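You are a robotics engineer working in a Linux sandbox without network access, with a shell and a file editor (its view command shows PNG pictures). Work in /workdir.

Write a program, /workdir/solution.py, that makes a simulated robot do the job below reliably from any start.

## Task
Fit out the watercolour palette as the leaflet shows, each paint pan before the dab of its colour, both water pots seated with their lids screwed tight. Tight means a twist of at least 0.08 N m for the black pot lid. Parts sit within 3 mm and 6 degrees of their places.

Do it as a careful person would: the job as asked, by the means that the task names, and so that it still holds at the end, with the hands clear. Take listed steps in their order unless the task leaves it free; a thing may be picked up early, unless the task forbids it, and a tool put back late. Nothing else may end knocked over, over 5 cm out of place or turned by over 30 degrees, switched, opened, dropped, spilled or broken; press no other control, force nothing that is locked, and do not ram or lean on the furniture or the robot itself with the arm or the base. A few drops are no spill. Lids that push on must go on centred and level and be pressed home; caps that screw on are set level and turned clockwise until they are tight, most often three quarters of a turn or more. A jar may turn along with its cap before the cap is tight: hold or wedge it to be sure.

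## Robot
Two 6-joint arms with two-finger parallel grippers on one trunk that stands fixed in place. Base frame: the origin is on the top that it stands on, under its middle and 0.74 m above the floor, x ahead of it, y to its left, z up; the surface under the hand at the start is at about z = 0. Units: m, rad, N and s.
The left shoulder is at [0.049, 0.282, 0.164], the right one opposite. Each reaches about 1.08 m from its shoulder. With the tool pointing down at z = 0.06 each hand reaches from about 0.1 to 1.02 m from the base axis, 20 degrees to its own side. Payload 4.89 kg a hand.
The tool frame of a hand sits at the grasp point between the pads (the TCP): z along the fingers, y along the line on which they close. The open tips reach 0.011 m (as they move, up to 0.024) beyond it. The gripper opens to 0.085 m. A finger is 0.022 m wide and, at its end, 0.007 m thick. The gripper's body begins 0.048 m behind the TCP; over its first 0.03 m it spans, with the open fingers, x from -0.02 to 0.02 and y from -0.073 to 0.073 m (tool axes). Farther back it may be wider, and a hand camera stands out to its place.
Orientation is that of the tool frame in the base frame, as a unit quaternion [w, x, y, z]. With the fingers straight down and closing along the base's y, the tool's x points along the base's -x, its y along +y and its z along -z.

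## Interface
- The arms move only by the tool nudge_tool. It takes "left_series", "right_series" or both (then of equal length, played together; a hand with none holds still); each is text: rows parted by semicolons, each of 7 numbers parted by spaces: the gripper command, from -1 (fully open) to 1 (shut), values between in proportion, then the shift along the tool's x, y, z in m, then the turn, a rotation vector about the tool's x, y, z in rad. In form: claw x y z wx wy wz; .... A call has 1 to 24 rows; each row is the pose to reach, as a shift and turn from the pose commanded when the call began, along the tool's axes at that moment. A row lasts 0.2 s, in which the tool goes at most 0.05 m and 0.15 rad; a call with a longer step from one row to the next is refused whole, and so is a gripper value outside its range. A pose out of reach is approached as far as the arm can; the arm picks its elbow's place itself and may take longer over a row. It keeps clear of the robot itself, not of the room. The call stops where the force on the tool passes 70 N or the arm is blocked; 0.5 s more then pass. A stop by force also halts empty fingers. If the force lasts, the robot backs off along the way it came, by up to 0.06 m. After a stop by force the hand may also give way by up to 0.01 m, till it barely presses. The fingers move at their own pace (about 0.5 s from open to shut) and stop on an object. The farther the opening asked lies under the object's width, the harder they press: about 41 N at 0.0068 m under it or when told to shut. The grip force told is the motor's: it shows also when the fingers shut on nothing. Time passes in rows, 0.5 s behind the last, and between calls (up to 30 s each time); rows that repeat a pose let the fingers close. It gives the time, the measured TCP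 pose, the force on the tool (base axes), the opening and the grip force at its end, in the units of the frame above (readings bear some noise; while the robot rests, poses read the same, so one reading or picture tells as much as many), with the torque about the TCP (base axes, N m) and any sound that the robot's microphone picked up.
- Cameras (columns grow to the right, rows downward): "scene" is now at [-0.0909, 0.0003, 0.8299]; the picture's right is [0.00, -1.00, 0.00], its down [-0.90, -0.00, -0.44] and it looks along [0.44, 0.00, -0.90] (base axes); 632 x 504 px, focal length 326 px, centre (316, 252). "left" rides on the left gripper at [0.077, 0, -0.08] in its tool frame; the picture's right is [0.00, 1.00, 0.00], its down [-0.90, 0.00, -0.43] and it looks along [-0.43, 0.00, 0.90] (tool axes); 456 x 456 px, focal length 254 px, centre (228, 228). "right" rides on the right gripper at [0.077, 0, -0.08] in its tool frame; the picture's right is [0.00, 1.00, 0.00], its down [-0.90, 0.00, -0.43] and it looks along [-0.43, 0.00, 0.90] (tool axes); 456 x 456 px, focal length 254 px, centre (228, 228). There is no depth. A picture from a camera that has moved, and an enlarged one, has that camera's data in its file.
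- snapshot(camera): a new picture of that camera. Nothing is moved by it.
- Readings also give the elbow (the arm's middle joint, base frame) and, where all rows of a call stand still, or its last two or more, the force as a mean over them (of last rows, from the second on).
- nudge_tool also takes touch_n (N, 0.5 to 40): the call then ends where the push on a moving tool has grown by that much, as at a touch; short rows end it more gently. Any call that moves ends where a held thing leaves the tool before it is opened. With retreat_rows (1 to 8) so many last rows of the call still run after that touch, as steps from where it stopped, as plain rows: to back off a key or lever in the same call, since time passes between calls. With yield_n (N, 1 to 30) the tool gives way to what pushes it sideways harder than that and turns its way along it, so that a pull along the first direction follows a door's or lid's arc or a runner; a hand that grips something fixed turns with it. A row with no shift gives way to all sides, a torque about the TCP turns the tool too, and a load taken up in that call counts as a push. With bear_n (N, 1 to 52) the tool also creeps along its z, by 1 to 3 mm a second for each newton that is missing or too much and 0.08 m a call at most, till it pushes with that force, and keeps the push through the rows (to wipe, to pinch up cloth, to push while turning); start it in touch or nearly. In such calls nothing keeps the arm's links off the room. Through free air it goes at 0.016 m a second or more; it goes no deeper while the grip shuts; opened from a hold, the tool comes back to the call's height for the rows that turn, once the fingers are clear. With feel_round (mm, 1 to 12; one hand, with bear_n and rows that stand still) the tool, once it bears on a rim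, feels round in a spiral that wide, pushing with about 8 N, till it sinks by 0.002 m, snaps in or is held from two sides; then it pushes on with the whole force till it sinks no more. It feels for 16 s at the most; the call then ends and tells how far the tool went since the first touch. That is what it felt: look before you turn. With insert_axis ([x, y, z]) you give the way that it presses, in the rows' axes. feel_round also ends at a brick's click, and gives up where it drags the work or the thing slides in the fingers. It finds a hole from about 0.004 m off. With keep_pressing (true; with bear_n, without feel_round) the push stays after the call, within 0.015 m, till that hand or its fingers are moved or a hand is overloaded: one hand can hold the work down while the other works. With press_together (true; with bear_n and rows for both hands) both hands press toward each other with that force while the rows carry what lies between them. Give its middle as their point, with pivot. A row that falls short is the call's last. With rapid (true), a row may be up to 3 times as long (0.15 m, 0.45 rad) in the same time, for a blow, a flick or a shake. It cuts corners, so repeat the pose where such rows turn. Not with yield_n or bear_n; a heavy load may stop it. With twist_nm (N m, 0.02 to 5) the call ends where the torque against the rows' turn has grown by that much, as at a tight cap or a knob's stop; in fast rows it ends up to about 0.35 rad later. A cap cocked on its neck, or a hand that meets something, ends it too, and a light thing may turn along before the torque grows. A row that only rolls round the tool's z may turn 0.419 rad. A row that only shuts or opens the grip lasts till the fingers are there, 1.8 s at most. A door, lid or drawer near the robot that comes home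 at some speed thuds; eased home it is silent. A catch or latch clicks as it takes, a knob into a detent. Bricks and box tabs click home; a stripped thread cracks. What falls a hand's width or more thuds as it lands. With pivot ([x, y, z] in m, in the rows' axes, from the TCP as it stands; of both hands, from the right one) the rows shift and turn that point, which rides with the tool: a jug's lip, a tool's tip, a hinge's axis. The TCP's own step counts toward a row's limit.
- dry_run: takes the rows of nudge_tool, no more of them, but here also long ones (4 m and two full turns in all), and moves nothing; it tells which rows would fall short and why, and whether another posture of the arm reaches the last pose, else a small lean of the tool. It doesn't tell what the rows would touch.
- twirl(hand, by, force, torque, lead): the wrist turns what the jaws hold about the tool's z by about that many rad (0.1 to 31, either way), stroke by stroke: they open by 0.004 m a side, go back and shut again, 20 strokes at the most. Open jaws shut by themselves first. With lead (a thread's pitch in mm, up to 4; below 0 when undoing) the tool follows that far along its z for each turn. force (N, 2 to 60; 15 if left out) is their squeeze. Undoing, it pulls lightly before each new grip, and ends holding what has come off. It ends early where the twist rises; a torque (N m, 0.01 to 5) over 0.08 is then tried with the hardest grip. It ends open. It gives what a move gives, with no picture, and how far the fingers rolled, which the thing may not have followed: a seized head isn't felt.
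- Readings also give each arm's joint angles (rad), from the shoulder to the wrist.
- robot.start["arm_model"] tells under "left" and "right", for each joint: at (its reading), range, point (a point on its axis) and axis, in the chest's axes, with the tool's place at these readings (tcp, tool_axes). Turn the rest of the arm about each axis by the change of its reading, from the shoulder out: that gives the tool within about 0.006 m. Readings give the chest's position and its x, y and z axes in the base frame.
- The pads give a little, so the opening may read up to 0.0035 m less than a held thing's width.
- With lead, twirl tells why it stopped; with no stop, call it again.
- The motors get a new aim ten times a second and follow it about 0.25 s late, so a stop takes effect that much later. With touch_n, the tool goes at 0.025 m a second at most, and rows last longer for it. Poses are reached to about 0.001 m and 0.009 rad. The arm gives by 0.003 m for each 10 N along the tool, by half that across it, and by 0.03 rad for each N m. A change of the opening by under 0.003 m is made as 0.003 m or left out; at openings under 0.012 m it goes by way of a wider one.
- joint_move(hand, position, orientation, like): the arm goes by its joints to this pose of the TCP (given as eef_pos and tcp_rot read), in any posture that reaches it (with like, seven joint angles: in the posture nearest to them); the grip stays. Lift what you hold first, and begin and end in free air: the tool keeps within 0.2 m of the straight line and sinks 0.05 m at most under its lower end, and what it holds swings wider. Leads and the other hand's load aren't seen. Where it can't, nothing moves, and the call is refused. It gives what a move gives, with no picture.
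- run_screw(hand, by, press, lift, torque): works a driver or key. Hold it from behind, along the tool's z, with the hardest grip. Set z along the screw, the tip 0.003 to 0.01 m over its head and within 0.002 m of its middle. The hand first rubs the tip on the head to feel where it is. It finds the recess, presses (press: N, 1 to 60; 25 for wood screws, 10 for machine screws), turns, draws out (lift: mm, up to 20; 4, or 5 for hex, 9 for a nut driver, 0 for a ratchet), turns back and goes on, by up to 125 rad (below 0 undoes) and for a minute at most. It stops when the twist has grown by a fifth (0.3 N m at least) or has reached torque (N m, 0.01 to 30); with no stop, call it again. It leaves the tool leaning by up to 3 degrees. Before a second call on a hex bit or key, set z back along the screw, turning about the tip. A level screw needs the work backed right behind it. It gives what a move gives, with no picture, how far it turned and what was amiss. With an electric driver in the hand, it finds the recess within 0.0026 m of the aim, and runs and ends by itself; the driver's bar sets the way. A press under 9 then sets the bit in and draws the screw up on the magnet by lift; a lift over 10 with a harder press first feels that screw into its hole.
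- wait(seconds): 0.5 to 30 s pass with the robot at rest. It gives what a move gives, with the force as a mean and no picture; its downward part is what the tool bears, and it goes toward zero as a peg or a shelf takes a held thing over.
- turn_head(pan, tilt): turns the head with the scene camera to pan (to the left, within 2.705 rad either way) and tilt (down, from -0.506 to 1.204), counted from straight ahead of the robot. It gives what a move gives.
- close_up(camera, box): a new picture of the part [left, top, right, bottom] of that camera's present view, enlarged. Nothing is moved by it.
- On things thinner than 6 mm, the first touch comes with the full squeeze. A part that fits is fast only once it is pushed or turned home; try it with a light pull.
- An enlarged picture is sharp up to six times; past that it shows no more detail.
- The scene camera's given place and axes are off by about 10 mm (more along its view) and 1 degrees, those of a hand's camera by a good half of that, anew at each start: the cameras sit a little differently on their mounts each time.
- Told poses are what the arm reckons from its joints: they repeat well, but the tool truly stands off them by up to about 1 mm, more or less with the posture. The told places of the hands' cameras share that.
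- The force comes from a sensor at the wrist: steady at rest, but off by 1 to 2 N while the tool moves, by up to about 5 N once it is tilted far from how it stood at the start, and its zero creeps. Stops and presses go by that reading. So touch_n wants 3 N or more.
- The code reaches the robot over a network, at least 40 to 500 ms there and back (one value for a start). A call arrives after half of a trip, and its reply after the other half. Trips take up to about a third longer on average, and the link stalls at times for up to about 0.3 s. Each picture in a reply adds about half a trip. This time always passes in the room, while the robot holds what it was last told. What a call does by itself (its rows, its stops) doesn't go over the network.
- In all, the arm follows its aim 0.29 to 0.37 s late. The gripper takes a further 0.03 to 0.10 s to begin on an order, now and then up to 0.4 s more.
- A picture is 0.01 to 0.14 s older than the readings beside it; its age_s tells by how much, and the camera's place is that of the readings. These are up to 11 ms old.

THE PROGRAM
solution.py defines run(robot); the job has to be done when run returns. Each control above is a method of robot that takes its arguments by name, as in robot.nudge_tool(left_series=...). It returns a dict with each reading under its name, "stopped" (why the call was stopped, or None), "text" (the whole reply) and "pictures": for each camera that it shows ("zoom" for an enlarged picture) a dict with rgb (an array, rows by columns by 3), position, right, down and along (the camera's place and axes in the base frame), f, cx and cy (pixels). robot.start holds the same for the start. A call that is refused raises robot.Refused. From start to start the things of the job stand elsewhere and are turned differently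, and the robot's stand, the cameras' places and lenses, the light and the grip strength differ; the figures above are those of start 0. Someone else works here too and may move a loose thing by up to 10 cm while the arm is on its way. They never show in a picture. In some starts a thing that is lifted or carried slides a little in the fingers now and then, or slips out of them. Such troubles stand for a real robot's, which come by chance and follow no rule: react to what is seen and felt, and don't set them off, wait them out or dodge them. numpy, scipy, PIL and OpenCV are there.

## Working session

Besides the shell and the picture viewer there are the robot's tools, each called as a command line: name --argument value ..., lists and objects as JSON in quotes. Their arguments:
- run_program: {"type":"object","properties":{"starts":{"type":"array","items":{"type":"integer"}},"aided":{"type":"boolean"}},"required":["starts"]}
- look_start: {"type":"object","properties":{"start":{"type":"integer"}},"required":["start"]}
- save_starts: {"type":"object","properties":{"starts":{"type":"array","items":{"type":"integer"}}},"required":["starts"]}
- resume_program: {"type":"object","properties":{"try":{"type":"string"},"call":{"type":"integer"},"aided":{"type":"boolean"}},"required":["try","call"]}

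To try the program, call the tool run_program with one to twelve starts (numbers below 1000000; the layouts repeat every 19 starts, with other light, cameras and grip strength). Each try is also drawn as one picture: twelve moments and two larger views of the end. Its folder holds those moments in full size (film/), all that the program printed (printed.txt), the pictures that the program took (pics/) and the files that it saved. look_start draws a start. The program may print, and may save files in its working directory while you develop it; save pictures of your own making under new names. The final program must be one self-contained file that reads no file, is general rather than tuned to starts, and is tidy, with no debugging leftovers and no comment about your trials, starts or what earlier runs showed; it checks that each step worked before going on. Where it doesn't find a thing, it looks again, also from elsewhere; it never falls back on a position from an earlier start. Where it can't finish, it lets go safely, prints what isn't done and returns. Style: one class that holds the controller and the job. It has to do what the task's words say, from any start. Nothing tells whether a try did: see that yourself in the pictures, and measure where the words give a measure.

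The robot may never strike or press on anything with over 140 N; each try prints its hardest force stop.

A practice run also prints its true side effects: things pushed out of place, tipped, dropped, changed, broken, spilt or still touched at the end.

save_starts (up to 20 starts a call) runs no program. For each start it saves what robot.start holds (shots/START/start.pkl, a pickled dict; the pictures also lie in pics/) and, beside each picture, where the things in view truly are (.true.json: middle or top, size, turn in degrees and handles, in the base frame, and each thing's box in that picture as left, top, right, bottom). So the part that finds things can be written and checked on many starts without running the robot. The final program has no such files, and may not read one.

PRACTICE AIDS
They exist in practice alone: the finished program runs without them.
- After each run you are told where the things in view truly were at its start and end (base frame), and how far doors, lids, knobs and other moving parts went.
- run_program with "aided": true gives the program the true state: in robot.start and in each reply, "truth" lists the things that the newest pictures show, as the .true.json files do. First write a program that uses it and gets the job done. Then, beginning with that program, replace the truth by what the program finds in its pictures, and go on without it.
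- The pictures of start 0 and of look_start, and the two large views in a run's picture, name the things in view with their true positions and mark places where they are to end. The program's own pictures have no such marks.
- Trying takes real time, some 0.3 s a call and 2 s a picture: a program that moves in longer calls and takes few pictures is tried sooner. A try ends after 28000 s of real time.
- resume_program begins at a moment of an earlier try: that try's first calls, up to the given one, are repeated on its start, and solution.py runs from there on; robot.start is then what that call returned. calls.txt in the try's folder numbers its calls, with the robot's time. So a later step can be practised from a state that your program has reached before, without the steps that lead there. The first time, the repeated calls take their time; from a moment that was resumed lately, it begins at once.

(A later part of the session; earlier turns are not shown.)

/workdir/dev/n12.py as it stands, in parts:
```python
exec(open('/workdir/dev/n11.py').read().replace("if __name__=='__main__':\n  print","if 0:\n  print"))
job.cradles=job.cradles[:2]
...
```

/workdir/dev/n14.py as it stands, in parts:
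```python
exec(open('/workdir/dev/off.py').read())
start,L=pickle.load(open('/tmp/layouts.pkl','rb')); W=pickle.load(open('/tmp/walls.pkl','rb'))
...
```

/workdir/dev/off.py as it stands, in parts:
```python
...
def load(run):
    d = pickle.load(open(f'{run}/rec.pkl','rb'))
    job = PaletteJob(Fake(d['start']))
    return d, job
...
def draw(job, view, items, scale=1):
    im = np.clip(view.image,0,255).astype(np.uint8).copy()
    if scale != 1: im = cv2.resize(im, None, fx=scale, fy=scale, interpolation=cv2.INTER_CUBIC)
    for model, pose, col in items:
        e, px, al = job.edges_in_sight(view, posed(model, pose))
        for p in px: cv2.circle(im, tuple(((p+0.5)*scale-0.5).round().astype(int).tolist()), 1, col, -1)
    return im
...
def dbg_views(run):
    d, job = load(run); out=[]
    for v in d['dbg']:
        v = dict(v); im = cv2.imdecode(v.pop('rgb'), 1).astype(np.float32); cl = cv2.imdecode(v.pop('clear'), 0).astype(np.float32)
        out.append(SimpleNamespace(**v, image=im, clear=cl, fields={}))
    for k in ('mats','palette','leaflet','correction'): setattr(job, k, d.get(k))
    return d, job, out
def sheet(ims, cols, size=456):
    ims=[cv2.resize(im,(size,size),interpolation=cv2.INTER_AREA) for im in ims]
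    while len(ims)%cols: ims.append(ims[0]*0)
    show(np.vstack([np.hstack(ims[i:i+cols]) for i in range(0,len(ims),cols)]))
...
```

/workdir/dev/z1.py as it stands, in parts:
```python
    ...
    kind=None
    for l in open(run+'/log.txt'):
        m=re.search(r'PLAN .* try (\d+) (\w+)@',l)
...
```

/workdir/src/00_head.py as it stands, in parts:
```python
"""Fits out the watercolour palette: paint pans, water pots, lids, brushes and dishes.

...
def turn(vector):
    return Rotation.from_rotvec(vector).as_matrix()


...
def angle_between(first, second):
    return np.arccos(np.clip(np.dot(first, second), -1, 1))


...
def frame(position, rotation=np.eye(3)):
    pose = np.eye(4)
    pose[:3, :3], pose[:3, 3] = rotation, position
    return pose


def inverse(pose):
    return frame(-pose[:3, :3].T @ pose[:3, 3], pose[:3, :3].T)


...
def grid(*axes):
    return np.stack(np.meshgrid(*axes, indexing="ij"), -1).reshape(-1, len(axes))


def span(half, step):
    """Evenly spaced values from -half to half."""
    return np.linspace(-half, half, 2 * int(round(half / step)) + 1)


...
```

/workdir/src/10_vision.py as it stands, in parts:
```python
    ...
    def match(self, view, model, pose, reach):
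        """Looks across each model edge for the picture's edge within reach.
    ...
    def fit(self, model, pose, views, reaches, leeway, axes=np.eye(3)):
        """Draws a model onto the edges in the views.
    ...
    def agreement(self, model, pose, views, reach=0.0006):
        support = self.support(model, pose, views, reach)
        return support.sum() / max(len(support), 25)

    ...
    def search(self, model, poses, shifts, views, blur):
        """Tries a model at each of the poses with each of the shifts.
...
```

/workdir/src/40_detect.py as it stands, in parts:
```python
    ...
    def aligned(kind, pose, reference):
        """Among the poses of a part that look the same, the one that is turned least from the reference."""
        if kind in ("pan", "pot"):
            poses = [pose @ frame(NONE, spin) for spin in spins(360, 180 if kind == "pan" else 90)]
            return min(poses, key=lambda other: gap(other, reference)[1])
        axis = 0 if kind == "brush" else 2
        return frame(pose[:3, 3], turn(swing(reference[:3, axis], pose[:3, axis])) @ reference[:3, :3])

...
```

```bash
cd /workdir; cat src/40_detect.py; ls runs/*/rec.pkl | wc -l; ls -d runs/* | sed 's/_start.*//' | uniq -c | tr '\n' ' '; df -h /workdir | tail -1
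```

```text
    # ------------------------------------------------------------ finding the parts

    def over_palette(self, points):
        return (np.abs(carry(inverse(self.palette), points)[..., :2]) < np.array(PALETTE_SIZE) / 2).all(-1)

    def showing(self, kind, pose):
        """A part's model but for the edges that are sunk in the palette."""
        points = carry(pose, self.models[kind][:, :3])
        return self.models[kind][(points[:, 2] > PALETTE_TOP - 0.002) | ~self.over_palette(points)]

    @staticmethod
    def aligned(kind, pose, reference):
        """Among the poses of a part that look the same, the one that is turned least from the reference."""
        if kind in ("pan", "pot"):
            poses = [pose @ frame(NONE, spin) for spin in spins(360, 180 if kind == "pan" else 90)]
            return min(poses, key=lambda other: gap(other, reference)[1])
        axis = 0 if kind == "brush" else 2
        return frame(pose[:3, 3], turn(swing(reference[:3, axis], pose[:3, axis])) @ reference[:3, :3])

    def near(self, kind, pose, place, leeway=1.0):
        """Whether a part at a pose counts as sitting in a place. Nothing guides a brush lengthwise, so it is held to less."""
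        distance, angle = gap(self.aligned(kind, pose, place), place)
        tilt = angle_between(pose[:3, 2], Z) if kind in POCKETED else 0
        slide = abs((pose - place)[:3, 3] @ place[:3, 0]) if kind == "brush" else 0
        return max(distance / SEAT_SHIFT, slide / SEAT_SLIDE, angle / SEAT_TURN, tilt / SEAT_TILT) < leeway

    def busy_spots(self, views, middle, radius):
        """The places around a point where the views show edges that run more ways than one."""
        xs, ys = middle[0] + span(radius, 0.002), middle[1] + span(radius, 0.002)
        points = grid(xs, ys, [0.02]).reshape(len(xs), len(ys), 3)
        total, seen = 0, 0
        for view in views:
            scale = view.focal / np.linalg.norm(middle - view.pose[:3, 3])
            field = self.edge_field(view, 0.0002 * scale)
            field = np.dstack([field, np.maximum(np.linalg.norm(field, axis=2) - 0.1, 0)])
            pixels = self.project(view, points)
            field = cv2.GaussianBlur(sample(cv2.GaussianBlur(field, (0, 0), 0.001 * scale), pixels), (0, 0), 6)
            clear = sample(view.clear, pixels)
            total, seen = total + clear * (field[..., 2] - 0.6 * np.linalg.norm(field[..., :2], axis=2)), seen + clear
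        bustle = total / np.maximum(seen, 1)
        peaks = (bustle == cv2.dilate(bustle, np.ones((7, 7)))) & (bustle > 0.015)
        return points[peaks][np.argsort(-bustle[peaks])] * (1, 1, 0)

    @staticmethod
    def attitudes(kind, upright):
        """Rotations that a part may be found in: upright, or else leaning, on its side or overturned."""
        own = {"pan": spins(180, 15), "pot": spins(90, 15), "lid": [np.eye(3), turn(np.pi * X)], "dish": [np.eye(3)]}[kind]
        if upright:
            return own
        leaning = [turn(0.42 * spin[:, 0]) @ other for spin in spins(360, 45) for other in own]
        lying = [spin @ turn(np.pi / 2 * axis) for spin in spins(360, 15) for axis in ((X, Y) if kind == "pan" else (X,))]
        return leaning + lying + [turn(np.pi * X) @ other for other in own]

    def colour_at(self, view, points, normal):
        """The median colour of points on a face, or None where the view doesn't show it."""
        pixels = self.project(view, points)[None]
        seen = sample(view.clear, pixels)[0] > 0.99
        if seen.sum() < 0.3 * len(points) or unit(view.pose[:3, 3] - points.mean(0)) @ normal < 0.2:
            return None
        return np.median(sample(view.image, pixels)[0][seen], axis=0) + 2

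    def tints(self, views, pose, paint, white):
        """A paint's colour against the white beside it, from each view that shows both."""
        pairs = [[self.colour_at(view, carry(pose, points), pose[:3, 2]) for points in (paint, white)] for view in views]
        return [colour / reference for colour, reference in pairs if colour is not None and reference is not None]

    def pan_tints(self, pose, views):
        rim = edge_rectangle(0.0075 * Z, SIZE["pan"][:2] - 0.001, 0.002)[:, :3]
        return self.tints(views, pose, grid(span(0.006, 0.002), span(0.01, 0.002), [0.007]), rim)

    def paint_side_up(self, pose, views):
        """A pan's pose or that pose turned over, whichever has its top where the paint is."""
        return min(pose, pose @ TURNED_OVER, key=lambda side: np.min(self.pan_tints(side, views) or PALEST_PAINT))

    def hue(self, pose, views):
        """The shares of red, green and blue in the middle of a part, and its brightness against its surroundings."""
        colours, shades = [], []
        for view in views:
            ray = unit(view.pose[:3, 3] - pose[:3, 3])
            colour = self.colour_at(view, carry(pose, grid(span(0.012, 0.002), span(0.002, 0.002), span(0.002, 0.002))), ray)
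            around = self.colour_at(view, pose[:3, 3] + edge_oval(NONE, 0.035, 24)[:, :3], ray)
            if colour is not None and around is not None:
                colours.append(colour / colour.sum())
                shades.append(colour.sum() / around.sum())
        return (np.mean(colours, axis=0), min(shades)) if colours else (np.full(3, np.nan), np.nan)

    def borne_out(self, kind, pose, views):
        """The support for a part at a pose. A brush looks much the same end for end, so its ferrule must differ from its handle."""
        support = self.support(self.showing(kind, pose), pose, views, 0.0008)
        if kind == "brush":
            handle, ferrule = (self.hue(pose @ frame(along * X), views)[0] for along in (0, FERRULE))
            if np.linalg.norm(handle - ferrule) < 0.09:
                return 0 * support
        return support

    def judged(self, kind, pose, views):
        """A sighting: how much speaks for a part at a pose, and its colour where that matters."""
        support = self.borne_out(kind, pose, views)
        (red, green, blue), shade = self.hue(pose, views)
        tints = self.pan_tints(pose, views) if kind == "pan" else []
        plausible = {"pan": not tints or np.min(tints) < PALEST_PAINT,
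                     "brush": max(red, blue) > 0.42 and green < 0.33 and min(red, blue) < 0.27,
                     "pot": max(red, green, blue) < 0.41,
                     "dish": max(red, green, blue) < 0.43 and shade > 0.75,
                     "lid": max(red, green, blue) < 0.43 and shade < 0.85}[kind]
        likelihood = 0.85 if kind not in ("pan", "brush") and pose[2, 2] < -0.5 else 1
        agreement = support.sum() / max(len(support), 25)
        return SimpleNamespace(
            kind=kind, pose=pose, plausible=plausible, agreement=agreement, sure=agreement > 0.8, doubts=0,
            evidence=likelihood * (support - 0.45).sum() / len(self.models[kind]) / len(views),
            tints=tints if plausible and pose[2, 2] > 0.7 else [],
            colour=("red" if red > blue else "blue") if kind == "brush" else None)

    def best_sighting(self, kind, guesses, views):
        """Draws a part onto the views from each of some guesses, and keeps the best."""
        leeway = [0.005, 0.005, 0.002, 0.1, 0.1, 0.2]
        poses = [self.fit(self.models[kind], guess, views, (0.003, 0.002), leeway) for guess in guesses]
        if kind == "pan":
            poses = [self.paint_side_up(pose, views) for pose in poses]
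        poses = [self.fit(self.showing(kind, pose), pose, views, (0.0015, 0.001), leeway) for pose in poses]
        if kind == "brush":
            poses = [self.aligned(kind, pose, self.levelled(pose, 0)) for pose in poses]
        return max((self.judged(kind, pose, views) for pose in poses), key=lambda sighting: (sighting.plausible, sighting.evidence))

    def sight_part(self, kind, spot, upright, views, ground):
        """The best sighting of a part that rests near a spot, on one of the levels that a height map has there."""
        outline, reach = self.outline(kind), max(0.6 * SIZE[kind][0], 0.018)
        cells = self.cells(spot + grid(span(reach + 0.006, 0.006), span(reach + 0.006, 0.006), [0]))
        levels = [level for level in (0, MAT_TOP, PALETTE_TOP, PAN_TOP) if np.isclose(ground[cells[:, 0], cells[:, 1]], level, atol=0.002).any()]
        shifts = grid(span(reach, 0.003), span(reach, 0.003), levels or [0])
        poses = [frame(spot - (outline @ rotation[2]).min() * Z, rotation) for rotation in self.attitudes(kind, upright)]
        return self.best_sighting(kind, self.search(self.models[kind][::2], poses, shifts, views, 0.0012)[:2 if upright else 6], views)

    def handle_clouds(self, colour, views, middle, radius):
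        """The long clusters of points in space that all views show in the colour of a brush's handle."""
        across = span(radius + 0.06, 0.003)
        points = grid(middle[0] + across, middle[1] + across, 0.02 + span(0.045, 0.003)).reshape(len(across), -1, 3)
        seen = painted = 0
        for view in views:
            red, green, blue = cv2.split((view.image + 2) / (view.image + 2).sum(2, keepdims=True))
            paint = (red > 0.45) & (green < 0.27) if colour == "red" else (blue > 0.41) & (red < 0.29)
            glint = int(0.007 * view.focal / np.linalg.norm(middle - view.pose[:3, 3]))
            paint = cv2.morphologyEx(paint.astype(np.float32), cv2.MORPH_CLOSE, np.ones((glint | 1, glint | 1)))
            pixels = self.project(view, points)
            clear = sample(view.clear, pixels) > 0.99
            seen, painted = seen + clear, painted + (clear & (sample(paint, pixels) > 0.5))
        labels, count = ndimage.label(((seen > 1) & (painted == seen)).reshape(len(across), len(across), -1), np.ones((3, 3, 3)))
        clouds = [points.reshape(-1, 3)[labels.ravel() == label + 1] for label in range(count)]
        return [cloud for cloud in clouds if np.linalg.norm(np.ptp(cloud[:, :2], axis=0)) > 0.04]

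    def sight_brush(self, cloud, views):
        """The best sighting of a brush that lies along a cloud of points, either way round."""
        model, middle, guesses = self.models["brush"], cloud.mean(0), []
        heading = np.r_[np.linalg.eigh(np.cov(cloud[:, :2].T))[1][:, -1], 0]
        slope = np.polyfit((cloud - middle) @ heading, cloud[:, 2], 1)[0]
        for way, tilt in itertools.product((1, -1), np.arctan(slope) + span(0.07, 0.07)):
            axis = way * (heading * np.cos(tilt) + Z * np.sin(tilt))
            pose = frame(middle + HANDLE_OFFSET * axis, np.c_[axis, unit(np.cross(Z, axis)), np.cross(axis, unit(np.cross(Z, axis)))])
            pose = self.fit(model, pose, views, (0.002, 0.0015), [0.002, 0.002, 0.002, 0.05, 0.05, 0.05])
            guesses += self.search(model, [pose], np.outer(span(0.05, 0.001), pose[:3, 0]), views, 0.0008)
        return self.best_sighting("brush", guesses, views)

    @staticmethod
    def distance_to(part, point):
        """How far a point lies from a part's core, seen from above."""
        core = max(SIZE[part.kind][0] - SIZE[part.kind][1], 0) / 2
        offset = (point - part.pose[:3, 3]) * (1, 1, 0)
        return np.linalg.norm((offset - part.pose[:3, 0] * np.clip(offset @ part.pose[:3, 0], -core, core))[:2])

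    def overlap(self, first, second):
        """Whether two parts lie in the same place, seen from above."""
        room = 0.4 * (SIZE[first.kind][:2].min() + SIZE[second.kind][:2].min())
        return min(self.distance_to(first, second.pose[:3, 3]), self.distance_to(second, first.pose[:3, 3])) < room

    def lies_on(self, upper, lower):
        """Whether a part has been clearly seen on top of another."""
        return upper.sure and self.overlap(upper, lower) and (upper.pose - lower.pose)[2, 3] > 0.006

    def rules_out(self, part, sighting):
        """Whether a sighting can't be right if a part is. There is one brush of each colour, and it may lie across anything."""
        if sighting.kind == "brush":
            return sighting.colour == part.colour
        return self.overlap(sighting, part) and not self.lies_on(sighting, part)

    def sightings(self, views, middle, radius, missing, found):
        """Tries the kinds that are still missing around a point, the likeliest ways first. Tells with each sighting what evidence is enough.

        The parts that are known or found meanwhile are hidden in the views.
        """
        ground = self.height_map([])
        if "brush" in missing():
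            compact = [part for part in self.parts if part.kind in COMPACT]
            yield from self.brush_sightings(self.without(views, compact), middle, radius)
        for upright, tries in ((True, 40), (False, 24)):
            rest = self.without(views, self.parts + found)
            for spot, kind in itertools.product(self.busy_spots(rest, middle, radius)[:tries], COMPACT):
                if kind in missing() and all(self.distance_to(part, spot) > 0.5 * SIZE[part.kind][1] for part in self.parts + found):
                    yield self.sight_part(kind, spot, upright, rest, ground), 0.22 if upright else 0.16
        if missing():
            yield from (entry for entry in self.sightings_on_pans(views, middle, radius, missing) if entry[0].sure)

    def brush_sightings(self, views, middle, radius):
        for colour in BRUSH_PLACES:
            yield from ((self.sight_brush(cloud, views), 0.16) for cloud in self.handle_clouds(colour, views, middle, radius))

    def sightings_on_pans(self, views, middle, radius, missing):
        """Tries for what may have fallen onto the seated pans, at those that the views show least of."""
        pans = [slot.part for slot in self.slots if slot.kind == "pan" and slot.part and self.distance_to(slot.part, middle) < radius]
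        views, ground = self.without(views, self.others(*pans)), self.height_map(pans)
        pans.sort(key=lambda pan: (self.support(self.showing("pan", pan.pose), pan.pose, views, 0.0008) - 0.85).sum())
        if pans and "brush" in missing():
            yield from self.brush_sightings(views, middle, radius)
        for upright, pan, along, kind in itertools.product((True, False), pans[:4], (-0.014, 0.014), COMPACT):
            if kind in missing():
                yield self.sight_part(kind, carry(pan.pose, along * Y) * (1, 1, 0), upright, views, ground), 0.22

    def find_parts(self, views, middle, radius, wanted):
        """Sightings of parts around a point, but for the known ones. Wanted counts them by kind."""
        ground, found, doubtful = self.height_map([]), [], []

        def missing():
            return [kind for kind, count in wanted.items() if sum(part.kind == kind for part in found) < count]

        def accept(sighting):
            if sighting.kind in missing() and not any(self.rules_out(part, sighting) for part in self.parts + found):
                found.append(sighting)

        for sighting, enough in self.sightings(views, middle, radius, missing, found):
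            if not sighting.plausible or self.headroom(ground, sighting.pose, 0.6 * self.filling(sighting.kind))[0] < -0.009:
                continue
            if sighting.sure and sighting.evidence > enough:
                accept(sighting)
            elif sighting.evidence > 0.11 and all(gap(sighting.pose, pose)[0] > 0.005 for pose in self.phantoms):
                doubtful.append(sighting)
        for sighting in sorted(doubtful, key=lambda sighting: -sighting.evidence):
            accept(sighting)
        return found
138
      1 runs/002       1 runs/003       1 runs/004       1 runs/005       1 runs/006       1 runs/007       2 runs/008       8 runs/009      10 runs/010       2 runs/011       1 runs/012       1 runs/013       6 runs/014       1 runs/015       4 runs/016       6 runs/017       9 runs/018      10 runs/019       1 runs/020       1 runs/021       1 runs/022       1 runs/023       1 runs/024      10 runs/025      10 runs/026      10 runs/027      12 runs/028      10 runs/029      12 runs/030       8 runs/031       8 runs/032       6 runs/033      12 runs/034       1 runs/035      12 runs/036       1 runs/037 /dev/vda        252G   17G   65G  21% /
```

```bash
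cd /workdir; export OMP_NUM_THREADS=1 OPENBLAS_NUM_THREADS=1; cat > dev/u1.py <<'E'
exec(open('/workdir/dev/off.py').read())
d, job, views = dbg_views('runs/037_start1029')
ims=[]
for v in views:
    if v.tag=='held' and v.items[0][0]=='pan':
        name,kw,r = d['log'][v.call-1]
        t=[x for x in r.get('truth',[]) if 'pan' in x['name'] and np.linalg.norm(np.subtract(x['centre'],v.tool[:3,3]))<0.03] if 'truth' in r else None
        if len(ims)==0: print(name, r.keys(), t)
        pose=v.items[0][1]
        print(v.call, (np.array(t[0]['centre'])-pose[:3,3])@v.tool[:3,:3]*1000 if t else None)
        im=draw(job,v,[(job.models['pan'],pose,(0,255,0))]); cv2.putText(im,str(v.call),(3,22),0,0.9,(255,255,0),2); ims.append(im)
sheet(ims[:20],5,330)
E
python dev/u1.py; ls runs/*/rec.pkl | sed 's/_start.*//' | uniq -c | tr '\n' ' '
```

```text
close_up dict_keys(['stopped', 'text', '3.83 times; it has an f, cx and cy of its own', 'truth', 'pictures']) [{'name': 'yellow paint pan', 'centre': [0.489, -0.049, 0.061], 'size': [0.021, 0.032, 0.015], 'yaw': 0.0, 'tilt': 3, 'foot_top_z': [0.053, 0.07]}]
160 [-0.3203  0.245   0.8356]
186 [ 1.4534 -0.5109 -0.9807]
209 [-0.6243 -0.5403 -2.8709]
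213 [ 0.4884 -0.7765 -1.964 ]
232 [ 1.7193 -0.3161 -1.3311]
255 [-0.1798 -0.1879  0.1158]
280 [ 1.349  -0.3032 -1.3661]
305 [ 0.9938 -1.3011  0.2879]
330 [ 4.5062 -1.9139 -6.2859]
335 [ 4.9107 -2.4437 -6.0838]
358 [ 0.2366 -1.7083  0.2296]
381 [-0.1129 -0.8361 -0.6109]
400 [ 6.119  -1.034  -9.1355]
405 [ 6.3753 -1.5265 -8.9556]
428 [ 1.1201 -0.1719 -0.5187]
452 [ 1.9822 -2.4026 -2.8411]
457 [ 1.4381 -2.6724 -1.5175]
481 [ 1.5196 -0.8602 -0.9484]
504 [ 1.9593 -2.0925 -3.0328]
555 [-1.6805 -1.9198  1.7253]
      2 runs/008       8 runs/009      10 runs/010       2 runs/011       6 runs/014       4 runs/016       6 runs/017       9 runs/018      10 runs/019       1 runs/021       1 runs/022       1 runs/023       1 runs/024      10 runs/025      10 runs/026      10 runs/027      12 runs/028      12 runs/030       8 runs/031       8 runs/032       6 runs/033       1 runs/037 
```

View /tmp/v.png

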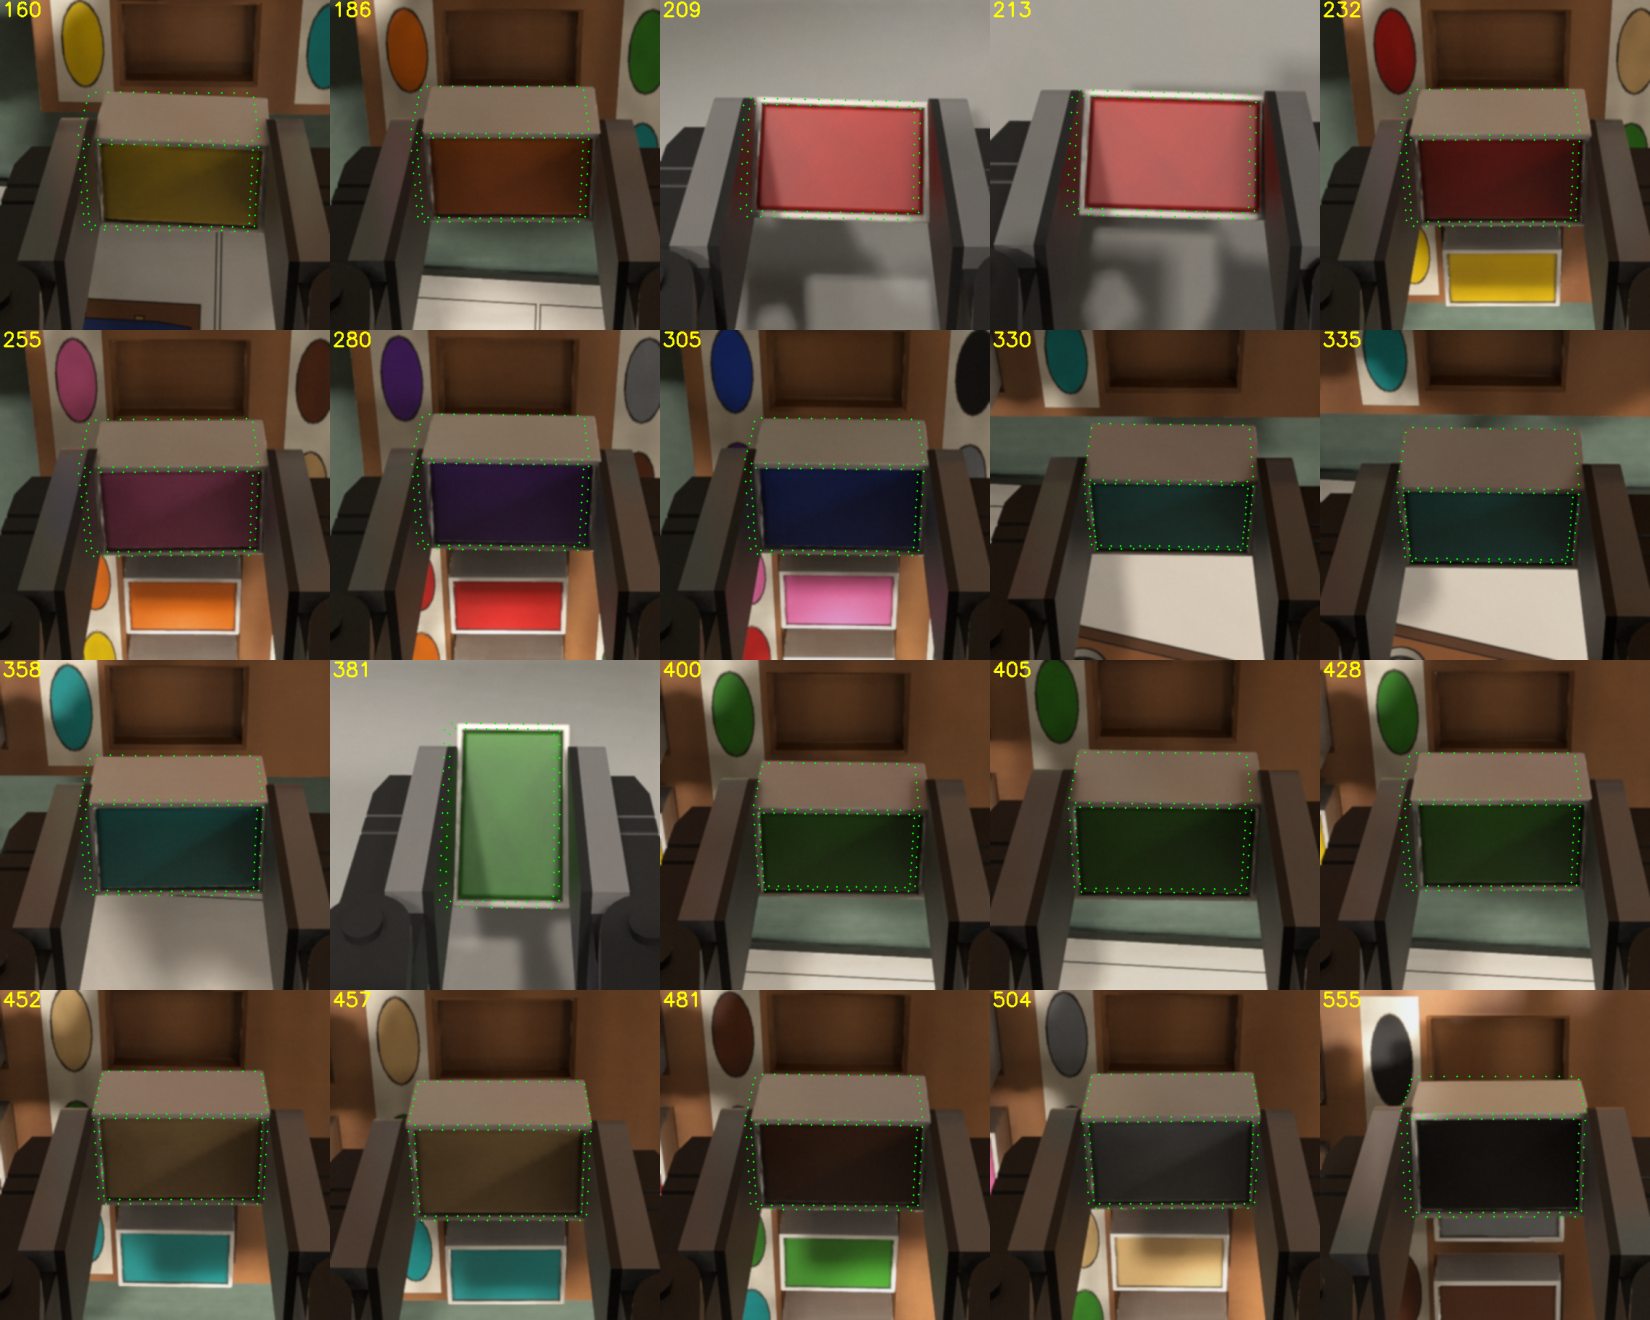

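```bash
cd /workdir; export OMP_NUM_THREADS=1 OPENBLAS_NUM_THREADS=1; cat > dev/u2.py <<'E'
exec(open('/workdir/dev/off.py').read())
import re
cases=[]
for run in sorted(glob.glob('runs/02[5-8]_*')+glob.glob('runs/03[0-37]_*')):
    if not os.path.exists(run+'/rec.pkl') or not os.path.exists(run+'/log.txt'): continue
    d=pickle.load(open(run+'/rec.pkl','rb'))
    lines={}
    for l in open(run+'/log.txt'):
        m=re.match(r'\s*\d+ #(\d+)\s+held (FAILED )?ag (.*?) d\[(.*?)\] r\[(.*?)\]',l)
        if m: lines[int(m[1])]=(np.array(m[4].split(),float)/1000,np.radians(np.array(m[5].split(),float)))
    n=0
    for v in d['dbg']:
        if v['tag']=='held' and v['call'] in lines:
            kind,pose=v['items'][0]; dd,rr=lines[v['call']]
            local=inverse(v['tool'])@pose
            exp=frame(local[:3,3]-dd, turn(-rr)@local[:3,:3])
            r=d['log'][v['call']-1][2]
            key={'pan':'pan','pot':'water pot','lid':'lid','dish':'dish','brush':'brush'}[kind]
            t=[x for x in r.get('truth',[]) if key in x['name'] and 'centre' in x and np.linalg.norm(np.subtract(x['centre'],pose[:3,3]))<0.02]
            cases.append(dict(run=run[5:],call=v['call'],kind=kind,old=pose,exp=exp,truth=t[0] if t else None,view={k:x for k,x in v.items() if k not in('items','tag')})); n+=1
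    print(run,n,sum(c['truth'] is not None for c in cases if c['run']==run[5:]),end=' | ')
pickle.dump(cases,open('/tmp/held.pkl','wb')); print(len(cases))
E
time python dev/u2.py; ls -la /tmp/held.pkl
```

```text
runs/025_start110 24 20 | runs/025_start111 27 20 | runs/025_start112 22 17 | runs/025_start113 20 15 | runs/025_start114 23 18 | runs/025_start115 24 18 | runs/025_start116 22 17 | runs/025_start117 29 20 | runs/025_start118 22 17 | runs/025_start119 22 17 | runs/026_start120 32 23 | runs/026_start121 21 16 | runs/026_start122 26 21 | runs/026_start123 23 18 | runs/026_start124 22 17 | runs/026_start125 21 16 | runs/026_start126 23 18 | runs/026_start127 22 18 | runs/026_start128 25 20 | runs/026_start129 24 20 | runs/027_start125 23 18 | runs/027_start127 26 17 | runs/027_start130 22 18 | runs/027_start131 22 17 | runs/027_start132 22 17 | runs/027_start133 23 18 | runs/027_start134 23 18 | runs/027_start135 22 17 | runs/027_start136 22 17 | runs/027_start137 22 17 | runs/028_start138 23 18 | runs/028_start139 23 18 | runs/028_start140 22 17 | runs/028_start141 25 20 | runs/028_start142 25 20 | runs/028_start143 21 16 | runs/028_start144 21 16 | runs/028_start145 23 18 | runs/028_start146 23 18 | runs/028_start147 22 18 | runs/028_start148 24 20 | runs/028_start149 22 17 | runs/030_start150 22 17 | runs/030_start151 21 16 | runs/030_start152 25 20 | runs/030_start153 23 18 | runs/030_start154 21 16 | runs/030_start155 22 17 | runs/030_start156 21 16 | runs/030_start157 22 17 | runs/030_start158 21 16 | runs/030_start159 23 18 | runs/030_start160 30 25 | runs/030_start161 24 19 | runs/031_start162 24 17 | runs/031_start163 29 19 | runs/031_start164 29 21 | runs/031_start165 20 17 | runs/031_start166 31 20 | runs/031_start167 27 23 | runs/031_start168 22 18 |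 runs/031_start169 24 19 | runs/032_start170 80 15 | runs/032_start171 29 20 | runs/032_start172 26 18 | runs/032_start173 27 22 | runs/032_start174 75 17 | runs/032_start175 29 24 | runs/032_start176 28 22 | runs/032_start177 27 22 | runs/033_start178 20 15 | runs/033_start179 27 22 | runs/033_start180 26 20 | runs/033_start181 23 18 | runs/033_start182 24 18 | runs/033_start183 23 18 | runs/037_start1029 28 23 | 1948
-rw-r--r-- 1 agent agent 442294174 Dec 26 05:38 /tmp/held.pkl
real	0m19.880s
user	0m13.322s
sys	0m3.471s
```

```bash
cd /workdir; export OMP_NUM_THREADS=1 OPENBLAS_NUM_THREADS=1; cat > dev/u3.py <<'E'
exec(open('/workdir/dev/off.py').read())
cases=pickle.load(open('/tmp/held.pkl','rb'))
d,job=load('runs/037_start1029'); del d
def view_of(c):
    v=dict(c['view']); im=cv2.imdecode(v.pop('rgb'),1).astype(np.float32); cl=cv2.imdecode(v.pop('clear'),0).astype(np.float32)
    return SimpleNamespace(**v,image=im,clear=cl,fields={})
def held(self,view,kind,expected,ys=0.0,polar=True,hcp=0.12,bonus=0.04):
    views,model,axes=[view],self.models[kind],view.tool[:3,:3]
    if not polar:
        model=model.copy(); model[(model[:,6:9]!=model[:,9:12]).any(1),12:15]=0
    pitched=[frame(expected[:3,3],turn(pitch*axes[:,1])@expected[:3,:3]) for pitch in span(0.48,0.06)]
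    poses,scores=[],[]
    for sideways,handicap in ((0,0),(0.01,hcp)):
        shifts=grid(span(sideways,0.001),span(ys,0.001),span(0.01,0.001))@axes.T
        leeway=[0.0001+0.3*sideways,0.001,0.002,0.015,0.08,0.015]
        for guess in [expected]+self.search(model[::2],pitched,shifts,views,0.0007)[:2]:
            poses.append(self.fit(model,guess,views,(0.0015,0.001,0.0006,0.0004),leeway,axes))
            scores.append(self.agreement(model,poses[-1],views,0.0004)-handicap+bonus*(guess is expected))
    return [self.aligned(kind,p,expected) for p in poses],scores
VAR={'old':{},'y':dict(ys=0.003),'np':dict(polar=False),'ynp':dict(ys=0.003,polar=False)}
if __name__=='__main__':
    out=[]; t=time.time()
    for i,c in enumerate(cases):
        if c['run'].startswith('032') and c['truth'] is None: continue
        v=view_of(c); exp=v.tool@c['exp']
        out.append(dict(i=i,run=c['run'],call=c['call'],kind=c['kind'],exp=exp,tool=v.tool,truth=c['truth'],res={k:held(job,v,c['kind'],exp,**a) for k,a in VAR.items()}))
        if i%200==0: print(i,time.time()-t,flush=True)
    pickle.dump(out,open('/tmp/held_out.pkl','wb'))
E
timeout 570 python dev/u3.py
```

```text
0 0.568253755569458
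200 124.11681246757507
400 247.97516918182373
600 373.24523639678955
800 492.51780581474304
```

```bash
cd /workdir; export OMP_NUM_THREADS=1 OPENBLAS_NUM_THREADS=1; python dev/u3.py
```

```text
0 0.5416281223297119
200 120.46064853668213
400 215.0752251148224
600 299.84896421432495
800 410.0416884422302
1000 543.8165106773376
Still running in the background as job /tmp/bash_jobs.1000/69045d6f188f (pid 13831).
```

```bash
cd /workdir; export OMP_NUM_THREADS=1 OPENBLAS_NUM_THREADS=1; cat > dev/u4.py <<'E'
exec(open('/workdir/dev/off.py').read())
out=pickle.load(open('/tmp/held_out.pkl','rb'))
def pickp(o,k,hcp=0.12,bonus=0.04):
    poses,scores=o['res'][k]; s=np.array(scores)
    s=s+np.array([0,0,0,0.12,0.12,0.12])*1-np.array([0,0,0,hcp,hcp,hcp])+np.array([1,0,0,1,0,0])*(bonus-0.04)
    return (poses[s.argmax()] if s.max()>=0.4 else o['exp']), s.max()
def err(o,p):
    t=o['truth']; e=(np.array(t['centre'])-p[:3,3])@o['tool'][:3,:3]*1000
    tilt=np.degrees(angle_between(p[:3,2],Z))
    return e, tilt-t.get('tilt',0)
if __name__=='__main__':
  for kind in ('pan','pot','dish','lid','brush'):
    os_=[o for o in out if o['kind']==kind and o['truth']]
    print(kind,len(os_))
    if not os_: continue
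    for k in ('exp','old','y','np','ynp'):
      for hcp in ((0.12,) if k=='exp' else (0.12,0.2,1)):
        E=[err(o,o['exp'] if k=='exp' else pickp(o,k,hcp)[0]) for o in os_]
        e=np.array([a for a,_ in E]); t=np.array([b for _,b in E]); e-=np.median(e,0)
        print(f'  {k:4} hcp {hcp:4} rms {np.sqrt((e**2).mean(0)).round(2)} |x|>2.5: {(abs(e[:,0])>2.5).sum():3} >4: {(abs(e[:,0])>4).sum():3} |z|>3: {(abs(e[:,2])>3).sum():3} >5: {(abs(e[:,2])>5).sum():3} tilt>6: {(abs(t)>6).sum():3} >10: {(abs(t)>10).sum():3} low {0 if k=="exp" else sum(pickp(o,k,hcp)[1]<0.4 for o in os_)}')
E
python dev/u4.py
```

```text
pan 1156
  exp  hcp 0.12 rms [1.2  0.77 1.06] |x|>2.5:  33 >4:   5 |z|>3:  16 >5:   8 tilt>6:  18 >10:   7 low 0
  old  hcp 0.12 rms [1.26 0.84 1.34] |x|>2.5:  33 >4:  12 |z|>3:  30 >5:  15 tilt>6:  31 >10:  10 low 0
  old  hcp  0.2 rms [1.2  0.83 1.21] |x|>2.5:  37 >4:   6 |z|>3:  21 >5:   8 tilt>6:  31 >10:  10 low 1
  old  hcp    1 rms [1.2  0.83 1.22] |x|>2.5:  34 >4:   5 |z|>3:  22 >5:   7 tilt>6:  33 >10:  11 low 1
  y    hcp 0.12 rms [1.19 1.   1.22] |x|>2.5:  29 >4:   5 |z|>3:  19 >5:   7 tilt>6:  31 >10:   8 low 0
  y    hcp  0.2 rms [1.19 1.01 1.24] |x|>2.5:  36 >4:   5 |z|>3:  21 >5:   8 tilt>6:  35 >10:   9 low 1
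  y    hcp    1 rms [1.2  1.02 1.27] |x|>2.5:  34 >4:   5 |z|>3:  22 >5:   9 tilt>6:  38 >10:  10 low 1
  np   hcp 0.12 rms [1.31 0.85 1.36] |x|>2.5:  39 >4:  13 |z|>3:  31 >5:  16 tilt>6:  32 >10:  13 low 0
  np   hcp  0.2 rms [1.23 0.84 1.25] |x|>2.5:  37 >4:   7 |z|>3:  23 >5:   8 tilt>6:  31 >10:  12 low 0
  np   hcp    1 rms [1.2  0.83 1.23] |x|>2.5:  33 >4:   5 |z|>3:  22 >5:   6 tilt>6:  32 >10:  13 low 0
  ynp  hcp 0.12 rms [1.2  1.02 1.18] |x|>2.5:  29 >4:   5 |z|>3:  14 >5:   6 tilt>6:  33 >10:  12 low 0
  ynp  hcp  0.2 rms [1.2  1.03 1.22] |x|>2.5:  35 >4:   6 |z|>3:  21 >5:   6 tilt>6:  35 >10:  13 low 0
  ynp  hcp    1 rms [1.2  1.03 1.25] |x|>2.5:  33 >4:   5 |z|>3:  22 >5:   7 tilt>6:  37 >10:  14 low 0
pot 167
  exp  hcp 0.12 rms [0.7  0.45 1.64] |x|>2.5:   0 >4:   0 |z|>3:  13 >5:   6 tilt>6:   0 >10:   0 low 0
  old  hcp 0.12 rms [0.69 0.54 0.69] |x|>2.5:   0 >4:   0 |z|>3:   0 >5:   0 tilt>6:   0 >10:   0 low 0
  old  hcp  0.2 rms [0.69 0.54 0.69] |x|>2.5:   0 >4:   0 |z|>3:   0 >5:   0 tilt>6:   0 >10:   0 low 0
  old  hcp    1 rms [0.69 0.54 0.69] |x|>2.5:   0 >4:   0 |z|>3:   0 >5:   0 tilt>6:   0 >10:   0 low 0
  y    hcp 0.12 rms [0.69 0.55 0.7 ] |x|>2.5:   0 >4:   0 |z|>3:   0 >5:   0 tilt>6:   0 >10:   0 low 0
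  y    hcp  0.2 rms [0.69 0.55 0.7 ] |x|>2.5:   0 >4:   0 |z|>3:   0 >5:   0 tilt>6:   0 >10:   0 low 0
  y    hcp    1 rms [0.69 0.55 0.7 ] |x|>2.5:   0 >4:   0 |z|>3:   0 >5:   0 tilt>6:   0 >10:   0 low 0
  np   hcp 0.12 rms [0.69 0.54 0.66] |x|>2.5:   0 >4:   0 |z|>3:   0 >5:   0 tilt>6:   0 >10:   0 low 0
  np   hcp  0.2 rms [0.69 0.54 0.66] |x|>2.5:   0 >4:   0 |z|>3:   0 >5:   0 tilt>6:   0 >10:   0 low 0
  np   hcp    1 rms [0.69 0.54 0.66] |x|>2.5:   0 >4:   0 |z|>3:   0 >5:   0 tilt>6:   0 >10:   0 low 0
  ynp  hcp 0.12 rms [0.69 0.54 0.67] |x|>2.5:   0 >4:   0 |z|>3:   0 >5:   0 tilt>6:   0 >10:   0 low 0
  ynp  hcp  0.2 rms [0.69 0.54 0.67] |x|>2.5:   0 >4:   0 |z|>3:   0 >5:   0 tilt>6:   0 >10:   0 low 0
  ynp  hcp    1 rms [0.69 0.54 0.67] |x|>2.5:   0 >4:   0 |z|>3:   0 >5:   0 tilt>6:   0 >10:   0 low 0
dish 96
  exp  hcp 0.12 rms [0.68 0.52 1.34] |x|>2.5:   0 >4:   0 |z|>3:   3 >5:   3 tilt>6:   0 >10:   0 low 0
  old  hcp 0.12 rms [0.74 0.54 0.72] |x|>2.5:   0 >4:   0 |z|>3:   0 >5:   0 tilt>6:   0 >10:   0 low 0
  old  hcp  0.2 rms [0.68 0.55 0.63] |x|>2.5:   0 >4:   0 |z|>3:   0 >5:   0 tilt>6:   0 >10:   0 low 1
  old  hcp    1 rms [0.68 0.55 0.63] |x|>2.5:   0 >4:   0 |z|>3:   0 >5:   0 tilt>6:   0 >10:   0 low 1
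  y    hcp 0.12 rms [0.74 0.54 0.71] |x|>2.5:   0 >4:   0 |z|>3:   0 >5:   0 tilt>6:   0 >10:   0 low 0
  y    hcp  0.2 rms [0.68 0.55 0.61] |x|>2.5:   0 >4:   0 |z|>3:   0 >5:   0 tilt>6:   0 >10:   0 low 1
  y    hcp    1 rms [0.68 0.55 0.61] |x|>2.5:   0 >4:   0 |z|>3:   0 >5:   0 tilt>6:   0 >10:   0 low 1
  np   hcp 0.12 rms [0.66 0.53 0.57] |x|>2.5:   0 >4:   0 |z|>3:   0 >5:   0 tilt>6:   0 >10:   0 low 0
  np   hcp  0.2 rms [0.68 0.53 0.56] |x|>2.5:   0 >4:   0 |z|>3:   0 >5:   0 tilt>6:   0 >10:   0 low 0
  np   hcp    1 rms [0.68 0.53 0.56] |x|>2.5:   0 >4:   0 |z|>3:   0 >5:   0 tilt>6:   0 >10:   0 low 0
  ynp  hcp 0.12 rms [0.66 0.53 0.57] |x|>2.5:   0 >4:   0 |z|>3:   0 >5:   0 tilt>6:   0 >10:   0 low 0
  ynp  hcp  0.2 rms [0.68 0.54 0.56] |x|>2.5:   0 >4:   0 |z|>3:   0 >5:   0 tilt>6:   0 >10:   0 low 0
  ynp  hcp    1 rms [0.68 0.54 0.56] |x|>2.5:   0 >4:   0 |z|>3:   0 >5:   0 tilt>6:   0 >10:   0 low 0
lid 0
brush 0
```

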